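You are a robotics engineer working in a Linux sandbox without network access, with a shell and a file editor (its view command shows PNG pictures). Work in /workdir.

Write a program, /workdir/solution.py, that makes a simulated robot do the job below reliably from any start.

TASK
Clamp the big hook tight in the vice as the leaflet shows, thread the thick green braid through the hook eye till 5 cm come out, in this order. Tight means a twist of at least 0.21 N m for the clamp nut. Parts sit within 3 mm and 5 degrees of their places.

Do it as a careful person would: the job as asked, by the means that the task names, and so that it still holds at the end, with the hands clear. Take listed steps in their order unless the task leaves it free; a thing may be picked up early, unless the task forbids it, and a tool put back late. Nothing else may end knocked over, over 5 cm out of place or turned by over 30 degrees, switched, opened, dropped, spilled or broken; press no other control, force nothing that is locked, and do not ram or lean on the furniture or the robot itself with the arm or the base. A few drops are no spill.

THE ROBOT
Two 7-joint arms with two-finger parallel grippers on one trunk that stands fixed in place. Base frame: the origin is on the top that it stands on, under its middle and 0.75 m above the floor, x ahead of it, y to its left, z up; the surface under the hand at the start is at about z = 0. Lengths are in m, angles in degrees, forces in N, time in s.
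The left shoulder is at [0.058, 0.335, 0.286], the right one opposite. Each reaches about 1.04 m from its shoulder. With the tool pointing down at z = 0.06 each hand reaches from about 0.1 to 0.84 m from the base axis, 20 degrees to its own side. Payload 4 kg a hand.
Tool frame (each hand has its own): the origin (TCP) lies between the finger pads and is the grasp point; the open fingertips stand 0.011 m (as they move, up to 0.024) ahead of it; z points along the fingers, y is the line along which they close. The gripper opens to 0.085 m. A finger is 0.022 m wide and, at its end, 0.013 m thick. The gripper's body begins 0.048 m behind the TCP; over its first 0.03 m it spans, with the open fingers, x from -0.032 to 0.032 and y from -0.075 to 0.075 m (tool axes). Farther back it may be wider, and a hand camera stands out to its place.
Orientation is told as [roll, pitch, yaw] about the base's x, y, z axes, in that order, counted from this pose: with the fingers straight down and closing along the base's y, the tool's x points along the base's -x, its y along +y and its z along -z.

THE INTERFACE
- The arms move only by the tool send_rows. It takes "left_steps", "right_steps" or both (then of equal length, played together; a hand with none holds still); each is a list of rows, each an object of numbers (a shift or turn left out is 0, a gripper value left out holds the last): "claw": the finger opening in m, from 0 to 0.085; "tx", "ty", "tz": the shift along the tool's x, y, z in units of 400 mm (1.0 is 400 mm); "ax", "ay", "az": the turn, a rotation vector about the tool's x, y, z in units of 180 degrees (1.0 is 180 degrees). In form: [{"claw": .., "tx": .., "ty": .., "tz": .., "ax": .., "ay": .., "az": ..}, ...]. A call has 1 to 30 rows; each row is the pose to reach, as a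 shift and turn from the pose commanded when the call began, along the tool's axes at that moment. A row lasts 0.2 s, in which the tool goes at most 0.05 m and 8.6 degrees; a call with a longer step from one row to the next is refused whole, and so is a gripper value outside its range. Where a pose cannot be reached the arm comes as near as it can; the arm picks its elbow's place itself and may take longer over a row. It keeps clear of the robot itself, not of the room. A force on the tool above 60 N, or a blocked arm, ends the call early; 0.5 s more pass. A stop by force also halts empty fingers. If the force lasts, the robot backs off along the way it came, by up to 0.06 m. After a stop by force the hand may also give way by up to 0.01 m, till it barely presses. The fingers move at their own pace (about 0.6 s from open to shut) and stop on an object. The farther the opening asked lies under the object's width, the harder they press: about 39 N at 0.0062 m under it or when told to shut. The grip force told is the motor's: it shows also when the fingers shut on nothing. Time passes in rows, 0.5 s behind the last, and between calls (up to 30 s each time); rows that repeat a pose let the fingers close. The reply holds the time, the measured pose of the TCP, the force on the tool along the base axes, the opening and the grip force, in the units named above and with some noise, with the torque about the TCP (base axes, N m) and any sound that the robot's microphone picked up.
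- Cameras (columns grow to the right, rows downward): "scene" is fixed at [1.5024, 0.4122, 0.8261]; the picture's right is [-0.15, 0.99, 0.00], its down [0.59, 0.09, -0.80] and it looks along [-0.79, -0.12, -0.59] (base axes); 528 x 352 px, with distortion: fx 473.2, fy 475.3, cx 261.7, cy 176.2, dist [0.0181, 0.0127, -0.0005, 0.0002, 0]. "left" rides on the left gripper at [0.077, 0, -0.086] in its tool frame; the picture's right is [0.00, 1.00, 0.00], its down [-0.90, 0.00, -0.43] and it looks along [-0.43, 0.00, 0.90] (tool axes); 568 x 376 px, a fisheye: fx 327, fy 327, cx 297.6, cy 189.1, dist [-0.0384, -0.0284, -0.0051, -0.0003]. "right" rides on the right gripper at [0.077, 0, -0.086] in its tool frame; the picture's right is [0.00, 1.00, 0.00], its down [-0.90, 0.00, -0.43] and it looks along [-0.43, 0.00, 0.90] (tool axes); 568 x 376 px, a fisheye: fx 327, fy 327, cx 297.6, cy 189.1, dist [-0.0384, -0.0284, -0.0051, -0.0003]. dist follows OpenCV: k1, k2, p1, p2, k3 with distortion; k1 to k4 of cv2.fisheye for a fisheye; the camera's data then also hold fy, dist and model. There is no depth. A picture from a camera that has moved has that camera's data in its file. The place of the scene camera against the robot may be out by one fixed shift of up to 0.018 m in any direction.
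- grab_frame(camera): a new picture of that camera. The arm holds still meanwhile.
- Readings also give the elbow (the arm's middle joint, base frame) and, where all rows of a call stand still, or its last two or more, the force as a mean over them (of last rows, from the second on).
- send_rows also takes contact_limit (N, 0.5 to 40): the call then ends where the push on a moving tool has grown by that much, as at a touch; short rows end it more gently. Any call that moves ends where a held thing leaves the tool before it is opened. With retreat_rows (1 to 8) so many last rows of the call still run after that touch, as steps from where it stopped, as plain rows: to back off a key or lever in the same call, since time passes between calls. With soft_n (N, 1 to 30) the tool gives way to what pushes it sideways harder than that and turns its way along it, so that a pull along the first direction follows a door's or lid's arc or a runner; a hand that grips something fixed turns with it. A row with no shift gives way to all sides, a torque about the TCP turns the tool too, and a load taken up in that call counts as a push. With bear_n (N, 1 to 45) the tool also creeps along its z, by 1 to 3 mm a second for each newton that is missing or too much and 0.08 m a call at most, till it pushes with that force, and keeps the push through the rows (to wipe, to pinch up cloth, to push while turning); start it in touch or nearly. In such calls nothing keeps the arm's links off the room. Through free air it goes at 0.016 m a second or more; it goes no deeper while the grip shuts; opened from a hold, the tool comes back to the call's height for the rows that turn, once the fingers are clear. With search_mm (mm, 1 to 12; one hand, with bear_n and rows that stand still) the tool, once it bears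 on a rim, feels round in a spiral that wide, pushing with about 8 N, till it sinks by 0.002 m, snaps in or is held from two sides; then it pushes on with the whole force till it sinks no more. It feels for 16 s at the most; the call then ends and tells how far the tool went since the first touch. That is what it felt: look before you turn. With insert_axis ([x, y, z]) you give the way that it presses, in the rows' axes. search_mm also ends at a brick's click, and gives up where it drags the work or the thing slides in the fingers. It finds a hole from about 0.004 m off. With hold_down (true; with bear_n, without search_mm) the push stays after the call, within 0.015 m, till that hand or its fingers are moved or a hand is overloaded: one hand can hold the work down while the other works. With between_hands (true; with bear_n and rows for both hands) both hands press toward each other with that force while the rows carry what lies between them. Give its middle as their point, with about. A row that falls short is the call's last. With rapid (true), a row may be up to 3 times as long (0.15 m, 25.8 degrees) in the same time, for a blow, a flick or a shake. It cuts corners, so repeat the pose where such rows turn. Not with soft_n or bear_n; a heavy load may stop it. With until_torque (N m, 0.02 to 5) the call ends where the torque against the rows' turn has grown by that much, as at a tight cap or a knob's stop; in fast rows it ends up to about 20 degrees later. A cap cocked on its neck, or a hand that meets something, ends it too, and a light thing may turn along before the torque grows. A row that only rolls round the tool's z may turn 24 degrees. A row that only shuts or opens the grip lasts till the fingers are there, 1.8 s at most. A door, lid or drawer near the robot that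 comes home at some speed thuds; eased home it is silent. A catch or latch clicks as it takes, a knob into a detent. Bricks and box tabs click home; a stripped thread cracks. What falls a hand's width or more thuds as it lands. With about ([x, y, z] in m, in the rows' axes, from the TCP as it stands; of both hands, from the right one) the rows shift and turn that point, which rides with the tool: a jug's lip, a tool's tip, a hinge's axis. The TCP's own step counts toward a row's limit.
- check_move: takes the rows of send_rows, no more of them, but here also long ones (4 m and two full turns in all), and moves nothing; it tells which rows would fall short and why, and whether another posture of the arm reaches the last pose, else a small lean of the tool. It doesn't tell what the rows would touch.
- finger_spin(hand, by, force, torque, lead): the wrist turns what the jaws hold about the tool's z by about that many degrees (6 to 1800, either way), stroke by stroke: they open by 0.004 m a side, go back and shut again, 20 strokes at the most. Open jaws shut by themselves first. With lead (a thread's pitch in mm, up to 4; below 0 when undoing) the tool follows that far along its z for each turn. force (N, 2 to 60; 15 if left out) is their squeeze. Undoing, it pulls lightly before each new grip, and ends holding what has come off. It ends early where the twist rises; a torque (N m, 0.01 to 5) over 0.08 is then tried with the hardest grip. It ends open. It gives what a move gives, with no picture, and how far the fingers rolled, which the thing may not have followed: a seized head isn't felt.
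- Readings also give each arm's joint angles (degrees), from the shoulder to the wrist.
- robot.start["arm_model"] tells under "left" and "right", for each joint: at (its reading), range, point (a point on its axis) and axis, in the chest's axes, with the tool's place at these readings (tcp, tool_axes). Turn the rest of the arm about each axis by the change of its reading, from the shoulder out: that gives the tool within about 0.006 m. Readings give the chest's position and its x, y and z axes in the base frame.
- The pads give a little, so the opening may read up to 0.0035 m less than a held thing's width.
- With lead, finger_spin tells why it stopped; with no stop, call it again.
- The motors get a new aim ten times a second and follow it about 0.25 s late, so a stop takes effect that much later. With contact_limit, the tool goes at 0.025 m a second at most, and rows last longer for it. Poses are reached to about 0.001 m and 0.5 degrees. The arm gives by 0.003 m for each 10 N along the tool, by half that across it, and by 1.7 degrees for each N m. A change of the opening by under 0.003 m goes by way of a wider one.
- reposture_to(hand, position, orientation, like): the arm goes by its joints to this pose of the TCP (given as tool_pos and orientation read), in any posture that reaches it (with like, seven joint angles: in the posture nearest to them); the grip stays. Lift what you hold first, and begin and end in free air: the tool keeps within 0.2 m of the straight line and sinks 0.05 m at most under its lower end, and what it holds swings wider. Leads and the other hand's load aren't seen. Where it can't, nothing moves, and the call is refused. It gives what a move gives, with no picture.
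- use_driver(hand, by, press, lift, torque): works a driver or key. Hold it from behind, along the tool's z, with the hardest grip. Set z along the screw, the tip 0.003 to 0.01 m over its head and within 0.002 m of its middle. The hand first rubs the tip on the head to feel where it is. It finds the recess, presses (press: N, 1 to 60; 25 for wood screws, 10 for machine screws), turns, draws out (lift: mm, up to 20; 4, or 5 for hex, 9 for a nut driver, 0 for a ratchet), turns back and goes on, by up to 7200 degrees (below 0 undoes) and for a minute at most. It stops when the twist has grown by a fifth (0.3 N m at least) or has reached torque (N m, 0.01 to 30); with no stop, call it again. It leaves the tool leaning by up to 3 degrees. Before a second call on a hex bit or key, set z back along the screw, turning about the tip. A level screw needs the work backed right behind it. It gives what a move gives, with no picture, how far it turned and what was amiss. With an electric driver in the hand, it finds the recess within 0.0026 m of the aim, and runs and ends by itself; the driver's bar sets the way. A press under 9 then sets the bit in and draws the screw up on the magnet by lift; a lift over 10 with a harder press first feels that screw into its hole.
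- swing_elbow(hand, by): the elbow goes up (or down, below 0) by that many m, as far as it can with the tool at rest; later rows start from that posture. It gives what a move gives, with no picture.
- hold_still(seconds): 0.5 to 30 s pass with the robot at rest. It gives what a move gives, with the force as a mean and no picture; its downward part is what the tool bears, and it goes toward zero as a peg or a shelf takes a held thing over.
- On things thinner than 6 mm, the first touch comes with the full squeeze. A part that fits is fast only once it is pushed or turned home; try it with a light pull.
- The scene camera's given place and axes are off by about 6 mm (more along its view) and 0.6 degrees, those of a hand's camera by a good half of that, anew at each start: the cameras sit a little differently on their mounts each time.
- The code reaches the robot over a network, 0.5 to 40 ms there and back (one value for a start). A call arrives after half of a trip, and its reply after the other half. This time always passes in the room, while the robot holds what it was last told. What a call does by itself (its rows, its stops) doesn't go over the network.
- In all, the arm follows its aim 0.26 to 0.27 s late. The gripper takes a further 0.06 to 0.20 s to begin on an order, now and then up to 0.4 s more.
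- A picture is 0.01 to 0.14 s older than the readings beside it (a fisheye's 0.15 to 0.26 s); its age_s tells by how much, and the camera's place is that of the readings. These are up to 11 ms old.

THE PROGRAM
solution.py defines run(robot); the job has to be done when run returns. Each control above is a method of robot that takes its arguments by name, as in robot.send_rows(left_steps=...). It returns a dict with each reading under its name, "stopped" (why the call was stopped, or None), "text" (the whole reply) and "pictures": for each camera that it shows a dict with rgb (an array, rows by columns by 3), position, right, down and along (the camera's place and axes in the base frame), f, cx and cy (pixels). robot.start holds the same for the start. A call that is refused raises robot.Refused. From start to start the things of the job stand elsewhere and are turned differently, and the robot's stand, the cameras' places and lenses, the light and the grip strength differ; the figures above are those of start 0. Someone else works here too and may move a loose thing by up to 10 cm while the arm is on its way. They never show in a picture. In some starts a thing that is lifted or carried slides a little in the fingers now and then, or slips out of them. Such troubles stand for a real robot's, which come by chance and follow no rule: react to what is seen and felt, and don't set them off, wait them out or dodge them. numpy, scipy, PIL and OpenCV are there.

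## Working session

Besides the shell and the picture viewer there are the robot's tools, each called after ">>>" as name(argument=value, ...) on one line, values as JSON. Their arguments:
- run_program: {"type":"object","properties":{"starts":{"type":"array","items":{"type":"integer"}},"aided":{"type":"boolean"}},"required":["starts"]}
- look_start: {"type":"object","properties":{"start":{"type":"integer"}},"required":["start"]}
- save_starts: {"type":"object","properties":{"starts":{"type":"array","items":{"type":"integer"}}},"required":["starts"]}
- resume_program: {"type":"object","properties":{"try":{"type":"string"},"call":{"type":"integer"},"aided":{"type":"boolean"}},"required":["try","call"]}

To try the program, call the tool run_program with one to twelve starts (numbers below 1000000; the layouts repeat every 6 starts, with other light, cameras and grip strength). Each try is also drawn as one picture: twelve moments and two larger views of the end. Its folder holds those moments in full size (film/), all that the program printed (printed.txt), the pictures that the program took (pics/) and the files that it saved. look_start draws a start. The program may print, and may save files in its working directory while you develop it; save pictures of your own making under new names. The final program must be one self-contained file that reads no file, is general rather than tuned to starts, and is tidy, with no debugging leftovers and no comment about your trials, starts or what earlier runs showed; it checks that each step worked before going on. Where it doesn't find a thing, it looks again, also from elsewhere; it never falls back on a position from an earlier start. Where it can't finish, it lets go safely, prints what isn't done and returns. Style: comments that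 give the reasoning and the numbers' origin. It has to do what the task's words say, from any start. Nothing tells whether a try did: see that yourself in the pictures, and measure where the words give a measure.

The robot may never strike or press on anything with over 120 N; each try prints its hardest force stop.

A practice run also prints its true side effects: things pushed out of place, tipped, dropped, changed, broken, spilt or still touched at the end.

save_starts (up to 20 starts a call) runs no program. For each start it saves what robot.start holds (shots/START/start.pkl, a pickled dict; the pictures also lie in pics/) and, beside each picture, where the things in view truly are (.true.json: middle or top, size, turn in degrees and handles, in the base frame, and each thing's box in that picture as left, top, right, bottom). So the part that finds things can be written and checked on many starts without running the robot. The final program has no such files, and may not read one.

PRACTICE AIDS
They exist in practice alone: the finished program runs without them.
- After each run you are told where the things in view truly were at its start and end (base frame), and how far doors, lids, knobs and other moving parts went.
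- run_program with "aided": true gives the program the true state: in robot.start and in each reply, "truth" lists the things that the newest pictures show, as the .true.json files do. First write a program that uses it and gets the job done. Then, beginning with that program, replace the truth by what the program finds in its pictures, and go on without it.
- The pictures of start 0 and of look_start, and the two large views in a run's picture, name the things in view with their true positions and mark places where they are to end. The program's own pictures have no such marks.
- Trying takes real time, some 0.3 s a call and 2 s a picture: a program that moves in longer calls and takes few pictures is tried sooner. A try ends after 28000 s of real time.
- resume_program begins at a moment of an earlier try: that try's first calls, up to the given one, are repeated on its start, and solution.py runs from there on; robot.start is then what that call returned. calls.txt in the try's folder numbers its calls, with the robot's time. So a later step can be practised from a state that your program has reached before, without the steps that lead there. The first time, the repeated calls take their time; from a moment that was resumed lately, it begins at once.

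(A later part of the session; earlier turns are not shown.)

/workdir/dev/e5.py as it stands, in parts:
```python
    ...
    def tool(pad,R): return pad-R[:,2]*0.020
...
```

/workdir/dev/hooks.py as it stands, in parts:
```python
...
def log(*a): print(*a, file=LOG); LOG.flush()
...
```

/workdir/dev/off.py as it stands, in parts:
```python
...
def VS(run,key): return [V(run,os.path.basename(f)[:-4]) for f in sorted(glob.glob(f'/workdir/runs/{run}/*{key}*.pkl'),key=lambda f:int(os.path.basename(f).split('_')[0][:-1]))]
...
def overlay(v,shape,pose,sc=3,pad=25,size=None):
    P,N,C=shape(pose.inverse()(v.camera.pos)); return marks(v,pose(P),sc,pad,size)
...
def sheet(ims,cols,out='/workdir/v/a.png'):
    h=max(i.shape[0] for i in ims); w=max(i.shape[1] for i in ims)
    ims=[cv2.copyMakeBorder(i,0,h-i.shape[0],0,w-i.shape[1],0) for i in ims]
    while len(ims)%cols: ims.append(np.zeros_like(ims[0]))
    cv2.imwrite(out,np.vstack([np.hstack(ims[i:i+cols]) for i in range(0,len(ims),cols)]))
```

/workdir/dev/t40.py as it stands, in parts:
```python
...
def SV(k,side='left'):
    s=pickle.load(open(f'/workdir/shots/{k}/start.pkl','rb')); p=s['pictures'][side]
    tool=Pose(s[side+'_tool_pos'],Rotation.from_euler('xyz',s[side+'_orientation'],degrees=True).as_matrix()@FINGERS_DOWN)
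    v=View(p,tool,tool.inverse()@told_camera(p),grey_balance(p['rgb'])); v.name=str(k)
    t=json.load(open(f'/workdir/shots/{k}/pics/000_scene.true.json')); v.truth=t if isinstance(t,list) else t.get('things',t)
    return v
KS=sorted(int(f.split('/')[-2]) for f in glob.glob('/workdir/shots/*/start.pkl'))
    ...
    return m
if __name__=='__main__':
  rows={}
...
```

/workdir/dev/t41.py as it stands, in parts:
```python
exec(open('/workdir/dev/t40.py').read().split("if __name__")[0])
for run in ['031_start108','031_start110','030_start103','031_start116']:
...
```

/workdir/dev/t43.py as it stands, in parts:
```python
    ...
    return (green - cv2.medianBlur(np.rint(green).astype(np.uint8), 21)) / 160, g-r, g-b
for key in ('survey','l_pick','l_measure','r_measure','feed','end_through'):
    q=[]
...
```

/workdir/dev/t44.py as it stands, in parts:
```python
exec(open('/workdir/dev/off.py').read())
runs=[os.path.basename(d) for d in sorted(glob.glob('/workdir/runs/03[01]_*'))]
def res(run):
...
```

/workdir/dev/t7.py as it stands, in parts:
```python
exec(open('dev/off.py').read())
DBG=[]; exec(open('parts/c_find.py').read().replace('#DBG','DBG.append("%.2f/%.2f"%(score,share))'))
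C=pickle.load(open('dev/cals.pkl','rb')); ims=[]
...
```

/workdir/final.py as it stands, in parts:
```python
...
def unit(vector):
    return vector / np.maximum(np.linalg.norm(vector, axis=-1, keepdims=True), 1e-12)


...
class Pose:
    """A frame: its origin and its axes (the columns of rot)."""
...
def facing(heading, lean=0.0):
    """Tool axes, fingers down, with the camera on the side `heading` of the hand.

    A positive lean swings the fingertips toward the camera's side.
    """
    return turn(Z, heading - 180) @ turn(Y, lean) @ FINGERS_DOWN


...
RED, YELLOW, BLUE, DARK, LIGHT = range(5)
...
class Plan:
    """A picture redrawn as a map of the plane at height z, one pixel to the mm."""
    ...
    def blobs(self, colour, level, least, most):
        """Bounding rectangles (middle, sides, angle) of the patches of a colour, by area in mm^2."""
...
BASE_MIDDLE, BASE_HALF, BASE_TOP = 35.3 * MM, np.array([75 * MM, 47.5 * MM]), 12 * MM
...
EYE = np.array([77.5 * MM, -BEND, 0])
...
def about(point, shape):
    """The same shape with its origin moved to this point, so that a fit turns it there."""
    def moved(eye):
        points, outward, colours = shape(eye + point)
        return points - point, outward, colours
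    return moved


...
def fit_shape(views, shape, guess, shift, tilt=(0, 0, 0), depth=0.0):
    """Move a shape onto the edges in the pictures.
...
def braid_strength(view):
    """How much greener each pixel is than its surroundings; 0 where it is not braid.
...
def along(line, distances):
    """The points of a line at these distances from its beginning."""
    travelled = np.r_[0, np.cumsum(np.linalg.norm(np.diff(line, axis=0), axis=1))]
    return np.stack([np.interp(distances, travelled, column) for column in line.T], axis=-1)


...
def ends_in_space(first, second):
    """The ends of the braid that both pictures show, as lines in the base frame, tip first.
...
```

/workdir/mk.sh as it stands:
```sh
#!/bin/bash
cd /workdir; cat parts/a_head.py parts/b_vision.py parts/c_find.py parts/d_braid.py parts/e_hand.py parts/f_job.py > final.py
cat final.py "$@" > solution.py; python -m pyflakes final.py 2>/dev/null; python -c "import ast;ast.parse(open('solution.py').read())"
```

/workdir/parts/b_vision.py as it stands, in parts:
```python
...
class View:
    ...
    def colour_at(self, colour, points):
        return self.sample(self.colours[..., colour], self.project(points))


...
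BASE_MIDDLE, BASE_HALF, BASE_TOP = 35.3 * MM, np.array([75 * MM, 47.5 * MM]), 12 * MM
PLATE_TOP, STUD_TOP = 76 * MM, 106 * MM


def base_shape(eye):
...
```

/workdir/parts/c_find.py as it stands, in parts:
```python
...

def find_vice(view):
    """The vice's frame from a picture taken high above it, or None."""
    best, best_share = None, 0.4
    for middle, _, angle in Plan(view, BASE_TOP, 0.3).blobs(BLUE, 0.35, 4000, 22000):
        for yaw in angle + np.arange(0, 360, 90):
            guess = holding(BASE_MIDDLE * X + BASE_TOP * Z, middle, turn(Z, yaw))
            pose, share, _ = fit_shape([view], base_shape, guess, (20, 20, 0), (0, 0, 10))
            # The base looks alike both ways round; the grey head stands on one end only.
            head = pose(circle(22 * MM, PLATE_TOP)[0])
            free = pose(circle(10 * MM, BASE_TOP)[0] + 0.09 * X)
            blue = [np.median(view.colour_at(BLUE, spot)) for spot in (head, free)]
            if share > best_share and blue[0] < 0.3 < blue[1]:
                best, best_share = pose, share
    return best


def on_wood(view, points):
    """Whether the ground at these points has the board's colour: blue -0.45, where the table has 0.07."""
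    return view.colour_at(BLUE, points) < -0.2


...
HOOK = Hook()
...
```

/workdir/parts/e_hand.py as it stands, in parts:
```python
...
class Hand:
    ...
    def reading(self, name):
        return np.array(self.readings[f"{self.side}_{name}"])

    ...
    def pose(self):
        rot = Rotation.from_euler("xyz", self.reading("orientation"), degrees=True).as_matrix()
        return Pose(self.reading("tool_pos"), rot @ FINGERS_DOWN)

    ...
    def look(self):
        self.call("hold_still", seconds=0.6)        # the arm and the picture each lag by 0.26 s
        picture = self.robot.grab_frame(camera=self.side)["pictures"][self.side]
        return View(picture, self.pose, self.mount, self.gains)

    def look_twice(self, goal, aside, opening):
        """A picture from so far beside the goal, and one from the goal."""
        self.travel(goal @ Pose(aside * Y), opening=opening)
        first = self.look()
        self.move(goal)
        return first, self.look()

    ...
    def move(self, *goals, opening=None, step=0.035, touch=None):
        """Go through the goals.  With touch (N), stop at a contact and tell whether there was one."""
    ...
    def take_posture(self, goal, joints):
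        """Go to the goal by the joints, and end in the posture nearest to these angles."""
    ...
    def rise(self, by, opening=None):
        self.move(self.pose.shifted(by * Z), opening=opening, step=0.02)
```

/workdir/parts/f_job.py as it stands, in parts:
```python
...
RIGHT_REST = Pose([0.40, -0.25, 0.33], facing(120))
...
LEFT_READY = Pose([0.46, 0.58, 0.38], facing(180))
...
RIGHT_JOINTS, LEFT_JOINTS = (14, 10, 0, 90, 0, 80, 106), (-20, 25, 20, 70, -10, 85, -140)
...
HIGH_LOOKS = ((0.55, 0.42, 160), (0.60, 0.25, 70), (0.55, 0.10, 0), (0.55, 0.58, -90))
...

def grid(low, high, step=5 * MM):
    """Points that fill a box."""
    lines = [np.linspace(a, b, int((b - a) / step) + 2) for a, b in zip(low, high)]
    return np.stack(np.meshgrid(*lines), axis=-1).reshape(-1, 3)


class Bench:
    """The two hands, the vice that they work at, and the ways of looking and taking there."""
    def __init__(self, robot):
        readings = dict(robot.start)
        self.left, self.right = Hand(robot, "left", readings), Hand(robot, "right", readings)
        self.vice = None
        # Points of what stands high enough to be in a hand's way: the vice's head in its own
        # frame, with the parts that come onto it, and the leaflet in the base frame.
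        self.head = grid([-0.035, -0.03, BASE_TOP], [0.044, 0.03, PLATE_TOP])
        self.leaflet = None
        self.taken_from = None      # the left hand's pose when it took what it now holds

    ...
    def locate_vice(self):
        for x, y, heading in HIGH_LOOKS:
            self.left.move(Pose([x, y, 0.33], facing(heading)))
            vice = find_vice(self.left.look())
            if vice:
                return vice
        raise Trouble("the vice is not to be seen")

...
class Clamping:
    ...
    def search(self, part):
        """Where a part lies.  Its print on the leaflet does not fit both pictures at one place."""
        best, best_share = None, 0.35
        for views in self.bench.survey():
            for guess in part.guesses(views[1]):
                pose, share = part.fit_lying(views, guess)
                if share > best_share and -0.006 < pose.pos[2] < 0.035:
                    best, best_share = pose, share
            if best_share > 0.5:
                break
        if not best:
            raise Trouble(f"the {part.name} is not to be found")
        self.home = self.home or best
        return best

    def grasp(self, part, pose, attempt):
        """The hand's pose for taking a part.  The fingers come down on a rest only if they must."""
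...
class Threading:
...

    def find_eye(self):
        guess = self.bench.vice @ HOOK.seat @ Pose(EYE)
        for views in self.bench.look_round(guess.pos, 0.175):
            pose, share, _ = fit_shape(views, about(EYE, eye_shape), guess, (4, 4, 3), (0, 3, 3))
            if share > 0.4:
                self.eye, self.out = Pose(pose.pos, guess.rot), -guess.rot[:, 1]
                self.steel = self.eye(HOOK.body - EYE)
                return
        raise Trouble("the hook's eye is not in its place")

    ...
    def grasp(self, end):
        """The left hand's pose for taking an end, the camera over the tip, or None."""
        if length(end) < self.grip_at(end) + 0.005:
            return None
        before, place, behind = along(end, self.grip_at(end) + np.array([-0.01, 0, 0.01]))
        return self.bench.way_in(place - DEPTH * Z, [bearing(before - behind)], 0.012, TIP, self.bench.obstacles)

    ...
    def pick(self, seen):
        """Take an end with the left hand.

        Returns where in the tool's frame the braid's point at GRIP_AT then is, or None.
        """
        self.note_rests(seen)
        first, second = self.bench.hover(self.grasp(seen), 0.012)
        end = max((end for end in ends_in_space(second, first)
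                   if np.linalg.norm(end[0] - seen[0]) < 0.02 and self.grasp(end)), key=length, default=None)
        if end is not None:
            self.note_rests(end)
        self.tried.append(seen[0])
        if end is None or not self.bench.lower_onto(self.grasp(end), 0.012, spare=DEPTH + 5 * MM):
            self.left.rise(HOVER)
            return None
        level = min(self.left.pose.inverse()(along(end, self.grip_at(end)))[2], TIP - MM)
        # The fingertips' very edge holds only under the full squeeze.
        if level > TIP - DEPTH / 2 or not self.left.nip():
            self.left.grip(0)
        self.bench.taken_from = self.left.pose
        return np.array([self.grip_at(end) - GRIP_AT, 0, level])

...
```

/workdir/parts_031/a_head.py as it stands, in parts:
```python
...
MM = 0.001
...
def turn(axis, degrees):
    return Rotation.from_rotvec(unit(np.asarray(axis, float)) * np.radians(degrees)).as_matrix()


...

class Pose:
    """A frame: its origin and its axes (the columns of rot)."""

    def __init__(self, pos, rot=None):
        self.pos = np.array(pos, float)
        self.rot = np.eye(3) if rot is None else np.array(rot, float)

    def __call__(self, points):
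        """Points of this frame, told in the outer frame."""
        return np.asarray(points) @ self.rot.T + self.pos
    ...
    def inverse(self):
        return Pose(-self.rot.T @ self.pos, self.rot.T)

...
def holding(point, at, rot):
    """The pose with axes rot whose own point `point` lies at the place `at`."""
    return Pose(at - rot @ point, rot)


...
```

View /workdir/v/a.png

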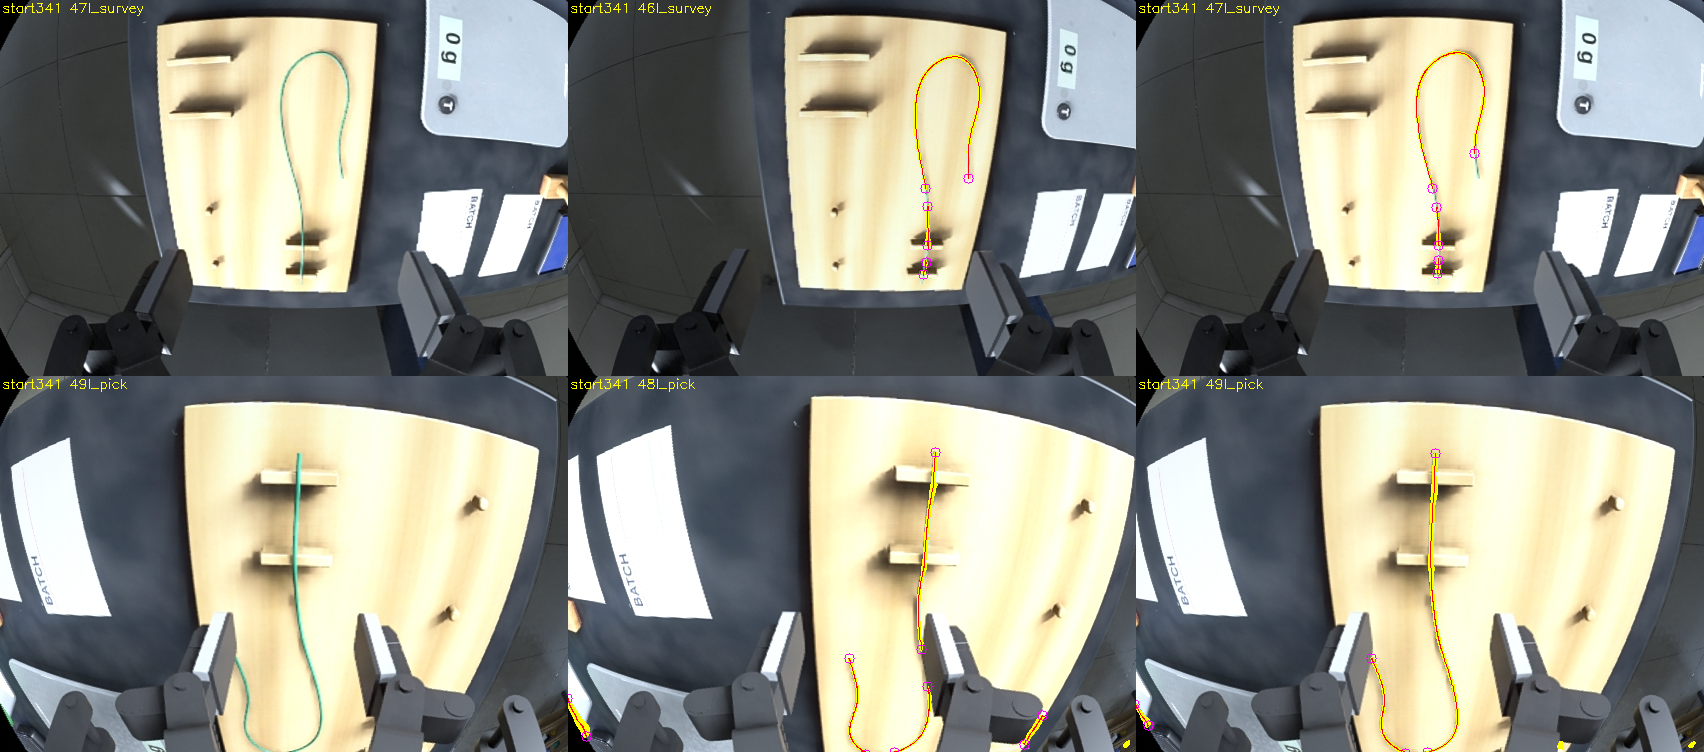

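```bash
cd /workdir; cat > dev/t47.py <<'E'
exec(open('/workdir/dev/off.py').read())
S=VS('042_start341','survey'); v=S[7]; print(v.gains)
r, g, b = np.moveaxis(np.log(v.smooth + 8), -1, 0); st=braid_strength(v)
for y in (100,150,180,190,196,202,210,230,250,262,278):
    x=275+np.argmax((g-r)[y,275:315]); print(y,x,v.rgb[y,x],v.rgb[y,x+6],'g-r %.2f/%.2f g-b %.2f/%.2f st %.2f'%((g-r)[y,x],(g-r)[y,x+6],(g-b)[y,x],(g-b)[y,x+6],st[y,x-1:x+2].max()))
sheet([cv2.resize(v.rgb[140:300,260:360,::-1],None,fx=4,fy=4,interpolation=cv2.INTER_NEAREST)],1)
E
python3 dev/t47.py
```

```text
[1.08 1.   0.93]
100 280 [163 199 163] [250 235 192] g-r 0.09/-0.14 g-b 0.25/0.26 st 0.10
150 286 [146 188 156] [255 243 200] g-r 0.12/-0.12 g-b 0.24/0.25 st 0.12
180 294 [166 193 169] [248 227 181] g-r 0.04/-0.16 g-b 0.19/0.28 st 0.06
190 297 [153 172 150] [255 242 193] g-r 0.02/-0.13 g-b 0.19/0.28 st 0.00
196 298 [199 223 200] [253 238 187] g-r 0.02/-0.14 g-b 0.18/0.30 st 0.00
202 299 [199 242 215] [254 238 187] g-r 0.09/-0.14 g-b 0.19/0.30 st 0.00
210 300 [187 223 187] [254 230 179] g-r 0.07/-0.17 g-b 0.23/0.31 st 0.08
230 302 [125 154 121] [164 142 102] g-r 0.08/-0.22 g-b 0.29/0.37 st 0.10
250 302 [240 253 227] [231 204 152] g-r -0.03/-0.19 g-b 0.19/0.35 st 0.00
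262 302 [175 224 201] [117  98  72] g-r 0.15/-0.24 g-b 0.18/0.34 st 0.09
278 281 [255 255 242] [255 255 225] g-r -0.08/-0.08 g-b 0.12/0.19 st -0.00
```

```bash
cd /workdir; python3 - <<'E'
def sub(f,a,b):
    s=open(f).read(); assert s.count(a)==1,(f,a,s.count(a)); open(f,'w').write(s.replace(a,b))
sub('parts/c_find.py','''    best, best_share = None, 0.4
    for middle, _, angle in Plan(view, BASE_TOP, 0.3).blobs(BLUE, 0.35, 4000, 22000):
        for yaw in angle + np.arange(0, 360, 90):
''','''    best, best_share = None, 0.3
    for middle, sides, angle in Plan(view, BASE_TOP, 0.3).blobs(BLUE, 0.35, 4000, 22000):
        # The head hides a corner of the base, but the patch must still span its length and width.
        if np.abs(np.sort(sides)[::-1] - 2 * BASE_HALF).max() > 0.025:
            continue
        for yaw in angle + 90 * np.argmax(sides) + np.array([0, 180]):
''')
sub('parts/f_job.py','''        end = max((end for end in ends_in_space(second, first)
                   if np.linalg.norm(end[0] - seen[0]) < 0.02 and self.grasp(end)), key=length, default=None)
''','''        # From afar a glint on the braid can pass for its tip, so the true tip may lie farther on.
        onward = seen[0] + np.linspace(0, 0.06)[:, None] * unit(seen[0] - along(seen, 0.02))
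        end = max((end for end in ends_in_space(second, first)
                   if np.linalg.norm(end[0] - onward, axis=1).min() < 0.02 and self.grasp(end)),
                  key=length, default=None)
''')
E
cat > dev/t48.py <<'E'
exec(open('/workdir/dev/t40.py').read().split("if __name__")[0])
import re
runs=[os.path.basename(d) for d in sorted(glob.glob('/workdir/runs/03[01]_*')+glob.glob('/workdir/runs/04[2-9]_*'))]
def rep(n,a): a=sorted(a); print(n,len(a),' '.join('%.2f(%s)'%x for x in a[:4]),'med %.2f'%a[len(a)//2][0])
R={}
for run in runs:
    k=run.split('start')[1]
    for l in open(f'/workdir/runs/{run}/log.txt'):
        m=re.match(r' FIT (\w+) (\w+ \w+) share ([\d.]+)',l)
        if m: R.setdefault(m[1]+' '+m[2],[]).append((float(m[3]),k))
        m=re.match(r' MOUNT (\d+)',l)
        if m: R.setdefault('mount',[]).append((float(m[1]),k))
    L=VS(run,'locate'); p=find_vice(L[0]); R.setdefault('locate err',[]).append((-(np.linalg.norm(p.pos-[0.4703,0.152,0])*1e3+abs(p.yaw-45)) if p else -999,k))
    for v in VS(run,'l_put'): R.setdefault('follow put',[]).append((fit_shape([v],base_shape,v.vice,(8,8,0),(0,0,5))[1],k))
    I=VS(run,'inspect')
    for i in range(0,len(I)-2,3): R.setdefault('follow insp',[]).append((fit_shape(I[i:i+3],base_shape,I[i].vice,(8,8,0),(0,0,5))[1],k))
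    E=VS(run,'find_eye')[:3]
    if E: R.setdefault('eye',[]).append((fit_shape(E,about(EYE,eye_shape),E[0].vice@HOOK.seat@Pose(EYE),(4,4,3),(0,3,3))[1],k))
    if E:
      for s in 'lr':
        C=VS(run,s+'_calibrate')[:7]; M=VS(run,s+'_measure')[0].mount
        for v in C: v.camera=v.tool@M
        R.setdefault('calib '+s,[]).append((fit_shape(C,base_shape,E[0].vice,(3,3,0),(0,0,2),depth=4)[1],k))
for n in R: rep(n,R[n])
e=[]
for k in KS:
  for side in ('left','right'):
    p=find_vice(SV(k,side))
    if p: e.append((-(np.linalg.norm(p.pos-[0.4703,0.152,0])*1e3+abs(p.yaw-45)),str(k)+side[0]))
rep('start pics',e)
E
python3 dev/t48.py
```

```text
mount 53 366.00(328) 507.00(341) 623.00(111) 632.00(114) med 774.00
fit_lying big hook 100 0.57(106) 0.59(110) 0.60(113) 0.60(268) med 0.73
fit_held big hook 25 0.39(271) 0.46(268) 0.47(100) 0.48(101) med 0.55
fit_seated big hook 25 0.48(108) 0.50(111) 0.51(103) 0.56(101) med 0.60
fit_lying clamp disc 58 0.80(110) 0.80(114) 0.81(114) 0.82(114) med 0.89
fit_held clamp disc 26 0.81(323) 0.83(105) 0.83(117) 0.84(107) med 0.89
fit_seated clamp disc 33 0.11(110) 0.11(114) 0.12(114) 0.12(114) med 0.80
fit_lying clamp nut 50 0.87(106) 0.92(110) 0.92(341) 0.93(113) med 0.98
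fit_held clamp nut 25 0.67(110) 0.70(108) 0.72(114) 0.72(268) med 0.78
fit_seated clamp nut 50 0.90(341) 0.91(100) 0.91(102) 0.91(106) med 0.95
locate err 28 -11.88(114) -11.09(113) -10.99(113) -10.73(109) med -6.33
follow put 76 0.56(114) 0.57(110) 0.59(113) 0.60(109) med 0.70
follow insp 108 0.56(112) 0.59(112) 0.60(106) 0.61(111) med 0.68
eye 25 0.53(111) 0.53(117) 0.54(113) 0.55(323) med 0.60
calib l 25 0.67(297) 0.69(284) 0.69(268) 0.69(341) med 0.72
calib r 25 0.67(112) 0.69(101) 0.69(109) 0.70(115) med 0.72
start pics 243 -261.38(204r) -259.36(278r) -257.04(246r) -256.40(220r) med -245.88
```

```bash
cd /workdir; python3 - <<'E'
def sub(f,a,b):
    s=open(f).read(); assert s.count(a)==1,(f,a,s.count(a)); open(f,'w').write(s.replace(a,b))
g='''def grid(low, high, step=5 * MM):
    """Points that fill a box."""
    lines = [np.linspace(a, b, int((b - a) / step) + 2) for a, b in zip(low, high)]
    return np.stack(np.meshgrid(*lines), axis=-1).reshape(-1, 3)


'''
sub('parts/f_job.py',g,'')
sub('parts/a_head.py','class Pose:\n',g+'class Pose:\n')
sub('parts/b_vision.py','''PLATE_TOP, STUD_TOP = 76 * MM, 106 * MM
''','''PLATE_TOP, STUD_TOP = 76 * MM, 106 * MM
HEAD = np.array([[-35 * MM, -30 * MM, BASE_TOP], [44 * MM, 30 * MM, PLATE_TOP]])      # a box round the grey head
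''')
sub('parts/f_job.py','grid([-0.035, -0.03, BASE_TOP], [0.044, 0.03, PLATE_TOP])','grid(*HEAD)')
s=open('parts/c_find.py').read(); a=s.index('def find_vice'); b=s.index('def on_wood')
s=s[:a]+'''def blue_as_expected(view, vice):
    """The share of the base that looks as it should: blue, but for where the head hides it."""
    corner = np.r_[BASE_HALF - 6 * MM, 0]
    top = grid(-corner, corner) + [BASE_MIDDLE, 0, BASE_TOP]
    sight = vice.inverse()(view.camera.pos) - top
    crossing = top + sight * (PLATE_TOP - 6 * MM - BASE_TOP) / sight[:, 2:]
    hidden = np.all((HEAD[0] < crossing) & (crossing < HEAD[1]), axis=1)
    return np.mean(hidden != (view.colour_at(BLUE, vice(top)) > 0.3))


def find_vice(view):
    """The vice's frame from a picture taken high above it, or None."""
    for middle, sides, angle in Plan(view, BASE_TOP, 0.3).blobs(BLUE, 0.35, 4000, 22000):
        # The head hides a part of the base, but the patch must still span its length and width.
        if np.abs(np.sort(sides)[::-1] - 2 * BASE_HALF).max() > 0.025:
            continue
        guess = holding(BASE_MIDDLE * X + BASE_TOP * Z, middle, turn(Z, angle + 90 * np.argmax(sides)))
        vice, share, _ = fit_shape([view], base_shape, guess, (20, 20, 0), (0, 0, 10))
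        # The outline is alike both ways round, but the head stands on one end only.
        both = [vice, vice @ Pose(2 * BASE_MIDDLE * X, turn(Z, 180))]
        matches = [blue_as_expected(view, way) for way in both]
        if share > 0.3 and max(matches) > max(0.8, min(matches) + 0.1):
            return both[np.argmax(matches)]
    return None


'''+s[b:]
open('parts/c_find.py','w').write(s)
E
cat > dev/t49.py <<'E'
exec(open('/workdir/dev/t40.py').read().split("if __name__")[0])
runs=[os.path.basename(d) for d in sorted(glob.glob('/workdir/runs/03[01]_*')+glob.glob('/workdir/runs/04[2-9]_*'))]
_b=blue_as_expected; M=[]
def blue_as_expected(v,p): M.append(_b(v,p)); return M[-1]
def test(n,vs):
    r=[]
    for v in vs:
        p=find_vice(v)
        if p: r.append([np.linalg.norm(p.pos-[0.4703,0.152,0])*1e3,abs(p.yaw-45),max(M[-2:]),min(M[-2:]),abs(M[-1]-M[-2])])
    r=np.array(r); print(n,len(r),'of',len(vs),*((r.min(0),np.median(r,0),r.max(0)) if len(r) else ()))
test('locate',[VS(r,'locate')[0] for r in runs])
for s in ('left','right'): test(s,[SV(k,s) for k in KS])
for i in range(7): test('calib%d'%i,[VS(r,'l_calibrate')[i] for r in runs[::3] if r[-3:] not in('113','328')])
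test('survey',[v for r in ('031_start108',) for v in VS(r,'survey')])
E
python3 dev/t49.py
```

```text
locate 28 of 28 [0.31 0.07 0.96 0.61 0.33] [5.83 0.55 0.98 0.63 0.34] [11.67  1.51  1.    0.66  0.37]
left 79 of 174 [0.58 0.   0.83 0.5  0.13] [5.62 0.29 0.98 0.7  0.28] [787.53 180.83   1.     0.84   0.34]
right 174 of 174 [0.36 0.   0.85 0.46 0.29] [3.54 0.19 0.94 0.54 0.4 ] [11.47  1.15  0.99  0.62  0.49]
calib0 10 of 10 [1.04 0.02 0.88 0.16 0.66] [3.67 0.19 0.97 0.27 0.71] [5.86 0.55 1.   0.3  0.72]
calib1 7 of 10 [3.4  0.06 0.96 0.32 0.62] [4.39 0.27 0.99 0.33 0.64] [6.51 0.63 1.   0.38 0.67]
calib2 10 of 10 [1.83 0.01 0.9  0.22 0.66] [2.99 0.17 0.96 0.24 0.72] [5.05 0.46 0.99 0.3  0.74]
calib3 7 of 10 [2.91 0.02 0.89 0.34 0.41] [4.28 0.11 0.97 0.37 0.6 ] [7.16 0.33 1.   0.48 0.63]
calib4 10 of 10 [0.52 0.08 0.95 0.73 0.14] [3.26 0.16 0.96 0.77 0.18] [6.75 0.79 0.98 0.81 0.23]
calib5 9 of 10 [1.47 0.01 0.94 0.33 0.59] [4.35 0.21 0.98 0.35 0.62] [5.9  0.47 1.   0.38 0.67]
calib6 10 of 10 [2.41 0.09 0.95 0.69 0.23] [3.52 0.2  0.96 0.72 0.25] [6.31 0.55 1.   0.72 0.29]
survey 8 of 12 [1.09 0.02 0.97 0.47 0.36] [1.76 0.2  0.99 0.57 0.41] [2.68 0.56 1.   0.64 0.5 ]
```

```bash
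cd /workdir; cat > dev/t50.py <<'E'
exec(open('/workdir/dev/t49.py').read().split("def test")[0])
ims=[]
for k in KS:
    v=SV(k); p=find_vice(v)
    if p and (np.linalg.norm(p.pos-[0.4703,0.152,0])>0.02 or max(M[-2:])<0.9):
        print(k,p.pos*1e3,round(p.yaw),np.array(M[-2:]),round(fit_shape([v],base_shape,p,(2,2,0),(0,0,1))[1],2)); ims.append(overlay(v,base_shape,p,size=250))
sheet(ims[:8],4)
E
python3 dev/t50.py
```

```text
0 [603.78 906.77  -0.  ] -135 [0.52 0.84] 0.46
11 [594.29 918.52   0.  ] -135 [0.53 0.85] 0.56
215 [597.83 915.37   0.  ] -134 [0.53 0.84] 0.56
271 [595.3  928.03   0.  ] -134 [0.54 0.88] 0.53
285 [605.85 919.64   0.  ] -135 [0.53 0.85] 0.53
308 [588.79 920.86   0.  ] -135 [0.53 0.83] 0.47
313 [591.94 930.08   0.  ] -135 [0.56 0.83] 0.47
318 [599.73 927.48   0.  ] -136 [0.57 0.83] 0.4
333 [615.1  923.43   0.  ] -130 [0.5  0.84] 0.49
346 [601.4  914.56   0.  ] -135 [0.52 0.85] 0.46
```

View /workdir/v/a.png

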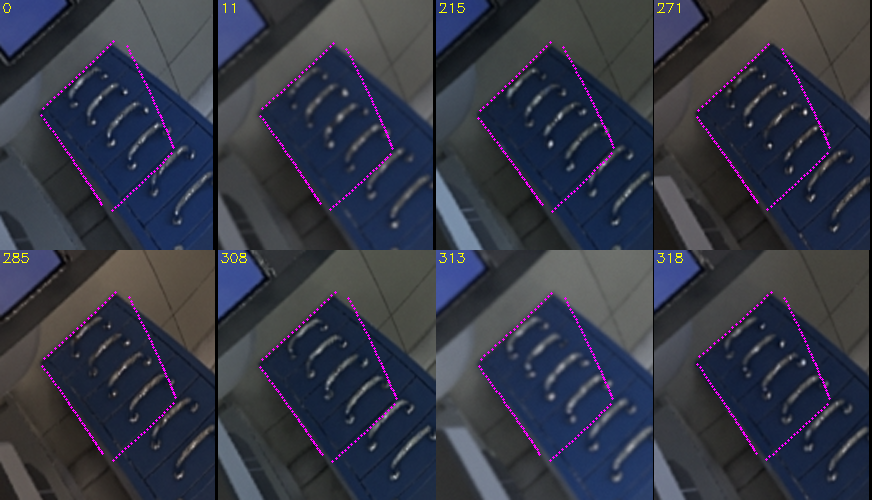

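```bash
cd /workdir; python3 - <<'E'
def sub(f,a,b):
    s=open(f).read(); assert s.count(a)==1,(f,a,s.count(a)); open(f,'w').write(s.replace(a,b))
sub('parts/f_job.py','''        for x, y, heading in HIGH_LOOKS:
            self.left.move(Pose([x, y, 0.33], facing(heading)))
            vice = find_vice(self.left.look())
            if vice:
                return vice
''','''        """Blue things on the floor do not fit two pictures, 6 cm apart, at one place."""
        for x, y, heading in HIGH_LOOKS:
            first, second = map(find_vice, self.left.look_twice(Pose([x, y, 0.33], facing(heading)), -0.06))
            if first and second and np.linalg.norm(first.pos - second.pos) < 0.015:
                return second
''')
sub('parts/e_hand.py','def look_twice(self, goal, aside, opening):','def look_twice(self, goal, aside, opening=None):')
E
cat > dev/x8.py <<'E'
def _run(robot):
    """Every high look, to see whether each would serve."""
    b = Bench(robot); STATE['bench'] = b
    for hand, place, joints in ((b.right, RIGHT_REST, RIGHT_JOINTS), (b.left, LEFT_READY, LEFT_JOINTS)):
        hand.rise(max(0.38 - hand.pose.pos[2], 0)); hand.take_posture(place, joints)
    for x, y, heading in HIGH_LOOKS:
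        r = list(map(find_vice, b.left.look_twice(Pose([x, y, 0.33], facing(heading)), -0.06)))
        print([p and (p.pos[:2] * 1e3).round().tolist() + [round(p.yaw)] for p in r], b.left.reading('joint angles').round())
E
./mk.sh dev/hooks.py dev/x8.py
```

```text
(no output)
```

>>> run_program(starts=[328,247,284], aided=true)

```text
start 328: the program ran to its end; ended at 37 s after 28 calls; force stops 0; side effects: none; picture: runs/043_start328/film.png
truly, at the start (base frame, m): big hook middle [0.657, 0.269, 0.023], turned 41.0 degrees; clamp disc middle [0.745, 0.344, 0.015], turned 41.0 degrees; clamp nut middle [0.798, 0.39, 0.019], turned 41.0 degrees; thick green braid middle [0.632, 0.38, 0.012]; hook eye top [0.704, 0.284, 0.023], turned 41.0 degrees; vice leaflet middle [0.246, 0.169, 0.133], turned 48.0 degrees; kitchen scale tare button middle [0.517, 0.423, 0.019], slid to -0.0 (shut 0.0, open 0.002); kitchen scale middle [0.417, 0.445, 0.009], turned 45.0 degrees; tying vice middle [0.495, 0.177, 0.053], turned 45.0 degrees; rubber stamp middle [0.431, 0.629, 0.039], turned 135.0 degrees; lid middle [0.279, 0.633, 0.059], turned 45.0 degrees; batch card middle [0.601, 0.566, 0.0], turned 49.0 degrees; batch card middle [0.527, 0.647, 0.0], turned 45.0 degrees; rig tub middle [0.279, 0.633, 0.03], turned 45.0 degrees; vice parts board middle [0.678, 0.36, 0.011], turned 41.0 degrees; ink pad middle [0.453, 0.742, 0.008], turned 45.0 degrees
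truly, at the end (base frame, m): big hook middle [0.657, 0.269, 0.023], turned 41.0 degrees; clamp disc middle [0.745, 0.344, 0.015], turned 41.0 degrees; clamp nut middle [0.798, 0.39, 0.019], turned 41.0 degrees; thick green braid middle [0.632, 0.38, 0.012]; hook eye top [0.704, 0.284, 0.023], turned 41.0 degrees; rubber stamp middle [0.431, 0.629, 0.039], turned 135.0 degrees; batch card middle [0.601, 0.566, 0.0], turned 49.0 degrees; batch card middle [0.527, 0.647, 0.0], turned 45.0 degrees; kitchen scale tare button middle [0.517, 0.423, 0.019], slid to -0.0 (shut 0.0, open 0.002); kitchen scale middle [0.417, 0.445, 0.009], turned 45.0 degrees; ink pad middle [0.453, 0.742, 0.008], turned 45.0 degrees; lid middle [0.279, 0.633, 0.059], turned 45.0 degrees; ink pad lid middle [0.401, 0.794, 0.016], turned to 180.0 degrees (shut 0.0, open 180.0); rig tub middle [0.279, 0.633, 0.03], turned 45.0 degrees; vice parts board middle [0.678, 0.36, 0.011], turned 41.0 degrees
truly, parts that move: kitchen scale tare button slides from 0 (shut) to 2 (open) mm: -0 at the start, -0 to -0 on the way, -0 at the end; ink pad lid turns from 0 (shut) to 180 (open) degrees: 180 at the start, 180 to 180 on the way, 180 at the end
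[[469.0, 146.0, 45], [468.0, 146.0, 44]] [  -3.   26.   14.   68.   -6.   86. -145.]
[[468.0, 153.0, 45], [467.0, 153.0, 45]] [  6.  33.  -6.  56.   3.  90. -80.]
[[472.0, 155.0, 45], [472.0, 156.0, 45]] [ 14.  34. -22.  57.  12.  91. -33.]
[None, None] [-45.  39. -41.  54.  25.  94. 102.]

start 247: the program ran to its end; ended at 34 s after 28 calls; force stops 0; side effects: none; picture: runs/043_start247/film.png
truly, at the start (base frame, m): big hook middle [0.67, 0.288, 0.023], turned 44.0 degrees; clamp disc middle [0.752, 0.368, 0.015], turned 44.0 degrees; clamp nut middle [0.803, 0.417, 0.019], turned 44.0 degrees; thick green braid middle [0.637, 0.397, 0.012]; hook eye top [0.715, 0.305, 0.023], turned 44.0 degrees; rubber stamp middle [0.431, 0.629, 0.039], turned 135.0 degrees; lid middle [0.279, 0.633, 0.059], turned 45.0 degrees; kitchen scale middle [0.417, 0.445, 0.009], turned 45.0 degrees; kitchen scale tare button middle [0.517, 0.423, 0.019], slid to -0.0 (shut 0.0, open 0.002); vice leaflet middle [0.227, 0.182, 0.133], turned 38.0 degrees; batch card middle [0.527, 0.647, 0.0], turned 45.0 degrees; tying vice middle [0.495, 0.177, 0.053], turned 45.0 degrees; batch card middle [0.601, 0.566, 0.0], turned 49.0 degrees; ink pad middle [0.453, 0.742, 0.008], turned 45.0 degrees; ink pad lid middle [0.401, 0.794, 0.016], turned to 180.0 degrees (shut 0.0, open 180.0); hook box lid middle [0.124, 0.51, 0.029], turned to -0.0 degrees (shut 0.0, open 160.0)
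truly, at the end (base frame, m): big hook middle [0.67, 0.288, 0.023], turned 44.0 degrees; clamp disc middle [0.752, 0.368, 0.015], turned 44.0 degrees; clamp nut middle [0.803, 0.417, 0.019], turned 44.0 degrees; thick green braid middle [0.637, 0.397, 0.012]; hook eye top [0.715, 0.305, 0.023], turned 44.0 degrees; rubber stamp middle [0.431, 0.629, 0.039], turned 135.0 degrees; batch card middle [0.601, 0.566, 0.0], turned 49.0 degrees; batch card middle [0.527, 0.647, 0.0], turned 45.0 degrees; kitchen scale tare button middle [0.517, 0.423, 0.019], slid to -0.0 (shut 0.0, open 0.002); kitchen scale middle [0.417, 0.445, 0.009], turned 45.0 degrees; ink pad middle [0.453, 0.742, 0.008], turned 45.0 degrees; lid middle [0.279, 0.633, 0.059], turned 45.0 degrees; vice parts board middle [0.685, 0.38, 0.011], turned 44.0 degrees; ink pad lid middle [0.401, 0.794, 0.016], turned to 180.0 degrees (shut 0.0, open 180.0); rig tub middle [0.279, 0.633, 0.03], turned 45.0 degrees
truly, parts that move: kitchen scale tare button slides from 0 (shut) to 2 (open) mm: -0 at the start, -0 to -0 on the way, -0 at the end; ink pad lid turns from 0 (shut) to 180 (open) degrees: 180 at the start, 180 to 180 on the way, 180 at the end; hook box lid turns from 0 (shut) to 160 (open) degrees: -0 at the start, -0 to -0 on the way, -0 at the end
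[[465.0, 150.0, 45], [464.0, 149.0, 45]] [  -1.   26.   15.   69.   -7.   86. -145.]
[[469.0, 154.0, 45], [468.0, 154.0, 45]] [  5.  34.  -6.  56.   3.  90. -80.]
[[473.0, 153.0, 45], [473.0, 154.0, 44]] [ 15.  35. -22.  56.  13.  91. -34.]
[None, None] [-44.  39. -40.  53.  24.  94. 103.]

start 284: the program ran to its end; ended at 34 s after 28 calls; force stops 0; side effects: none; picture: runs/043_start284/film.png
truly, at the start (base frame, m): big hook middle [0.674, 0.281, 0.023], turned 45.0 degrees; clamp disc middle [0.755, 0.362, 0.015], turned 45.0 degrees; clamp nut middle [0.805, 0.412, 0.019], turned 45.0 degrees; thick green braid middle [0.64, 0.39, 0.012]; hook eye top [0.719, 0.299, 0.023], turned 45.0 degrees; vice leaflet middle [0.241, 0.162, 0.133], turned 46.0 degrees; tying vice middle [0.495, 0.177, 0.053], turned 45.0 degrees; lid middle [0.279, 0.633, 0.059], turned 45.0 degrees; kitchen scale middle [0.417, 0.445, 0.009], turned 45.0 degrees; rubber stamp middle [0.431, 0.629, 0.039], turned 135.0 degrees; rig tub middle [0.279, 0.633, 0.03], turned 45.0 degrees; kitchen scale tare button middle [0.517, 0.423, 0.019], slid to -0.0 (shut 0.0, open 0.002); batch card middle [0.527, 0.647, 0.0], turned 45.0 degrees; hook box lid middle [0.124, 0.51, 0.029], turned to -0.0 degrees (shut 0.0, open 160.0); batch card middle [0.601, 0.566, 0.0], turned 49.0 degrees; ink pad middle [0.453, 0.742, 0.008], turned 45.0 degrees
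truly, at the end (base frame, m): big hook middle [0.674, 0.281, 0.023], turned 45.0 degrees; clamp disc middle [0.755, 0.362, 0.015], turned 45.0 degrees; clamp nut middle [0.805, 0.412, 0.019], turned 45.0 degrees; thick green braid middle [0.64, 0.39, 0.012]; hook eye top [0.719, 0.299, 0.023], turned 45.0 degrees; rubber stamp middle [0.431, 0.629, 0.039], turned 135.0 degrees; batch card middle [0.601, 0.566, 0.0], turned 49.0 degrees; batch card middle [0.527, 0.647, 0.0], turned 45.0 degrees; kitchen scale tare button middle [0.517, 0.423, 0.019], slid to -0.0 (shut 0.0, open 0.002); kitchen scale middle [0.417, 0.445, 0.009], turned 45.0 degrees; ink pad middle [0.453, 0.742, 0.008], turned 45.0 degrees; lid middle [0.279, 0.633, 0.059], turned 45.0 degrees; ink pad lid middle [0.401, 0.794, 0.016], turned to 180.0 degrees (shut 0.0, open 180.0); vice parts board middle [0.688, 0.373, 0.011], turned 45.0 degrees; rig tub middle [0.279, 0.633, 0.03], turned 45.0 degrees
truly, parts that move: kitchen scale tare button slides from 0 (shut) to 2 (open) mm: -0 at the start, -0 to -0 on the way, -0 at the end; hook box lid turns from 0 (shut) to 160 (open) degrees: -0 at the start, -0 to -0 on the way, -0 at the end; ink pad lid turns from 0 (shut) to 180 (open) degrees: 180 at the start, 180 to 180 on the way, 180 at the end
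[[470.0, 150.0, 46], [468.0, 150.0, 45]] [  -2.   26.   14.   69.   -6.   86. -144.]
[[468.0, 151.0, 45], [468.0, 151.0, 45]] [  6.  34.  -5.  56.   3.  90. -80.]
[[470.0, 152.0, 45], [470.0, 153.0, 45]] [ 14.  34. -22.  57.  12.  91. -33.]
[None, None] [-45.  39. -41.  54.  25.  94. 102.]
```

```bash
cd /workdir; ./mk.sh dev/hooks.py; cp -r parts parts_044
```

```text
(no output)
```

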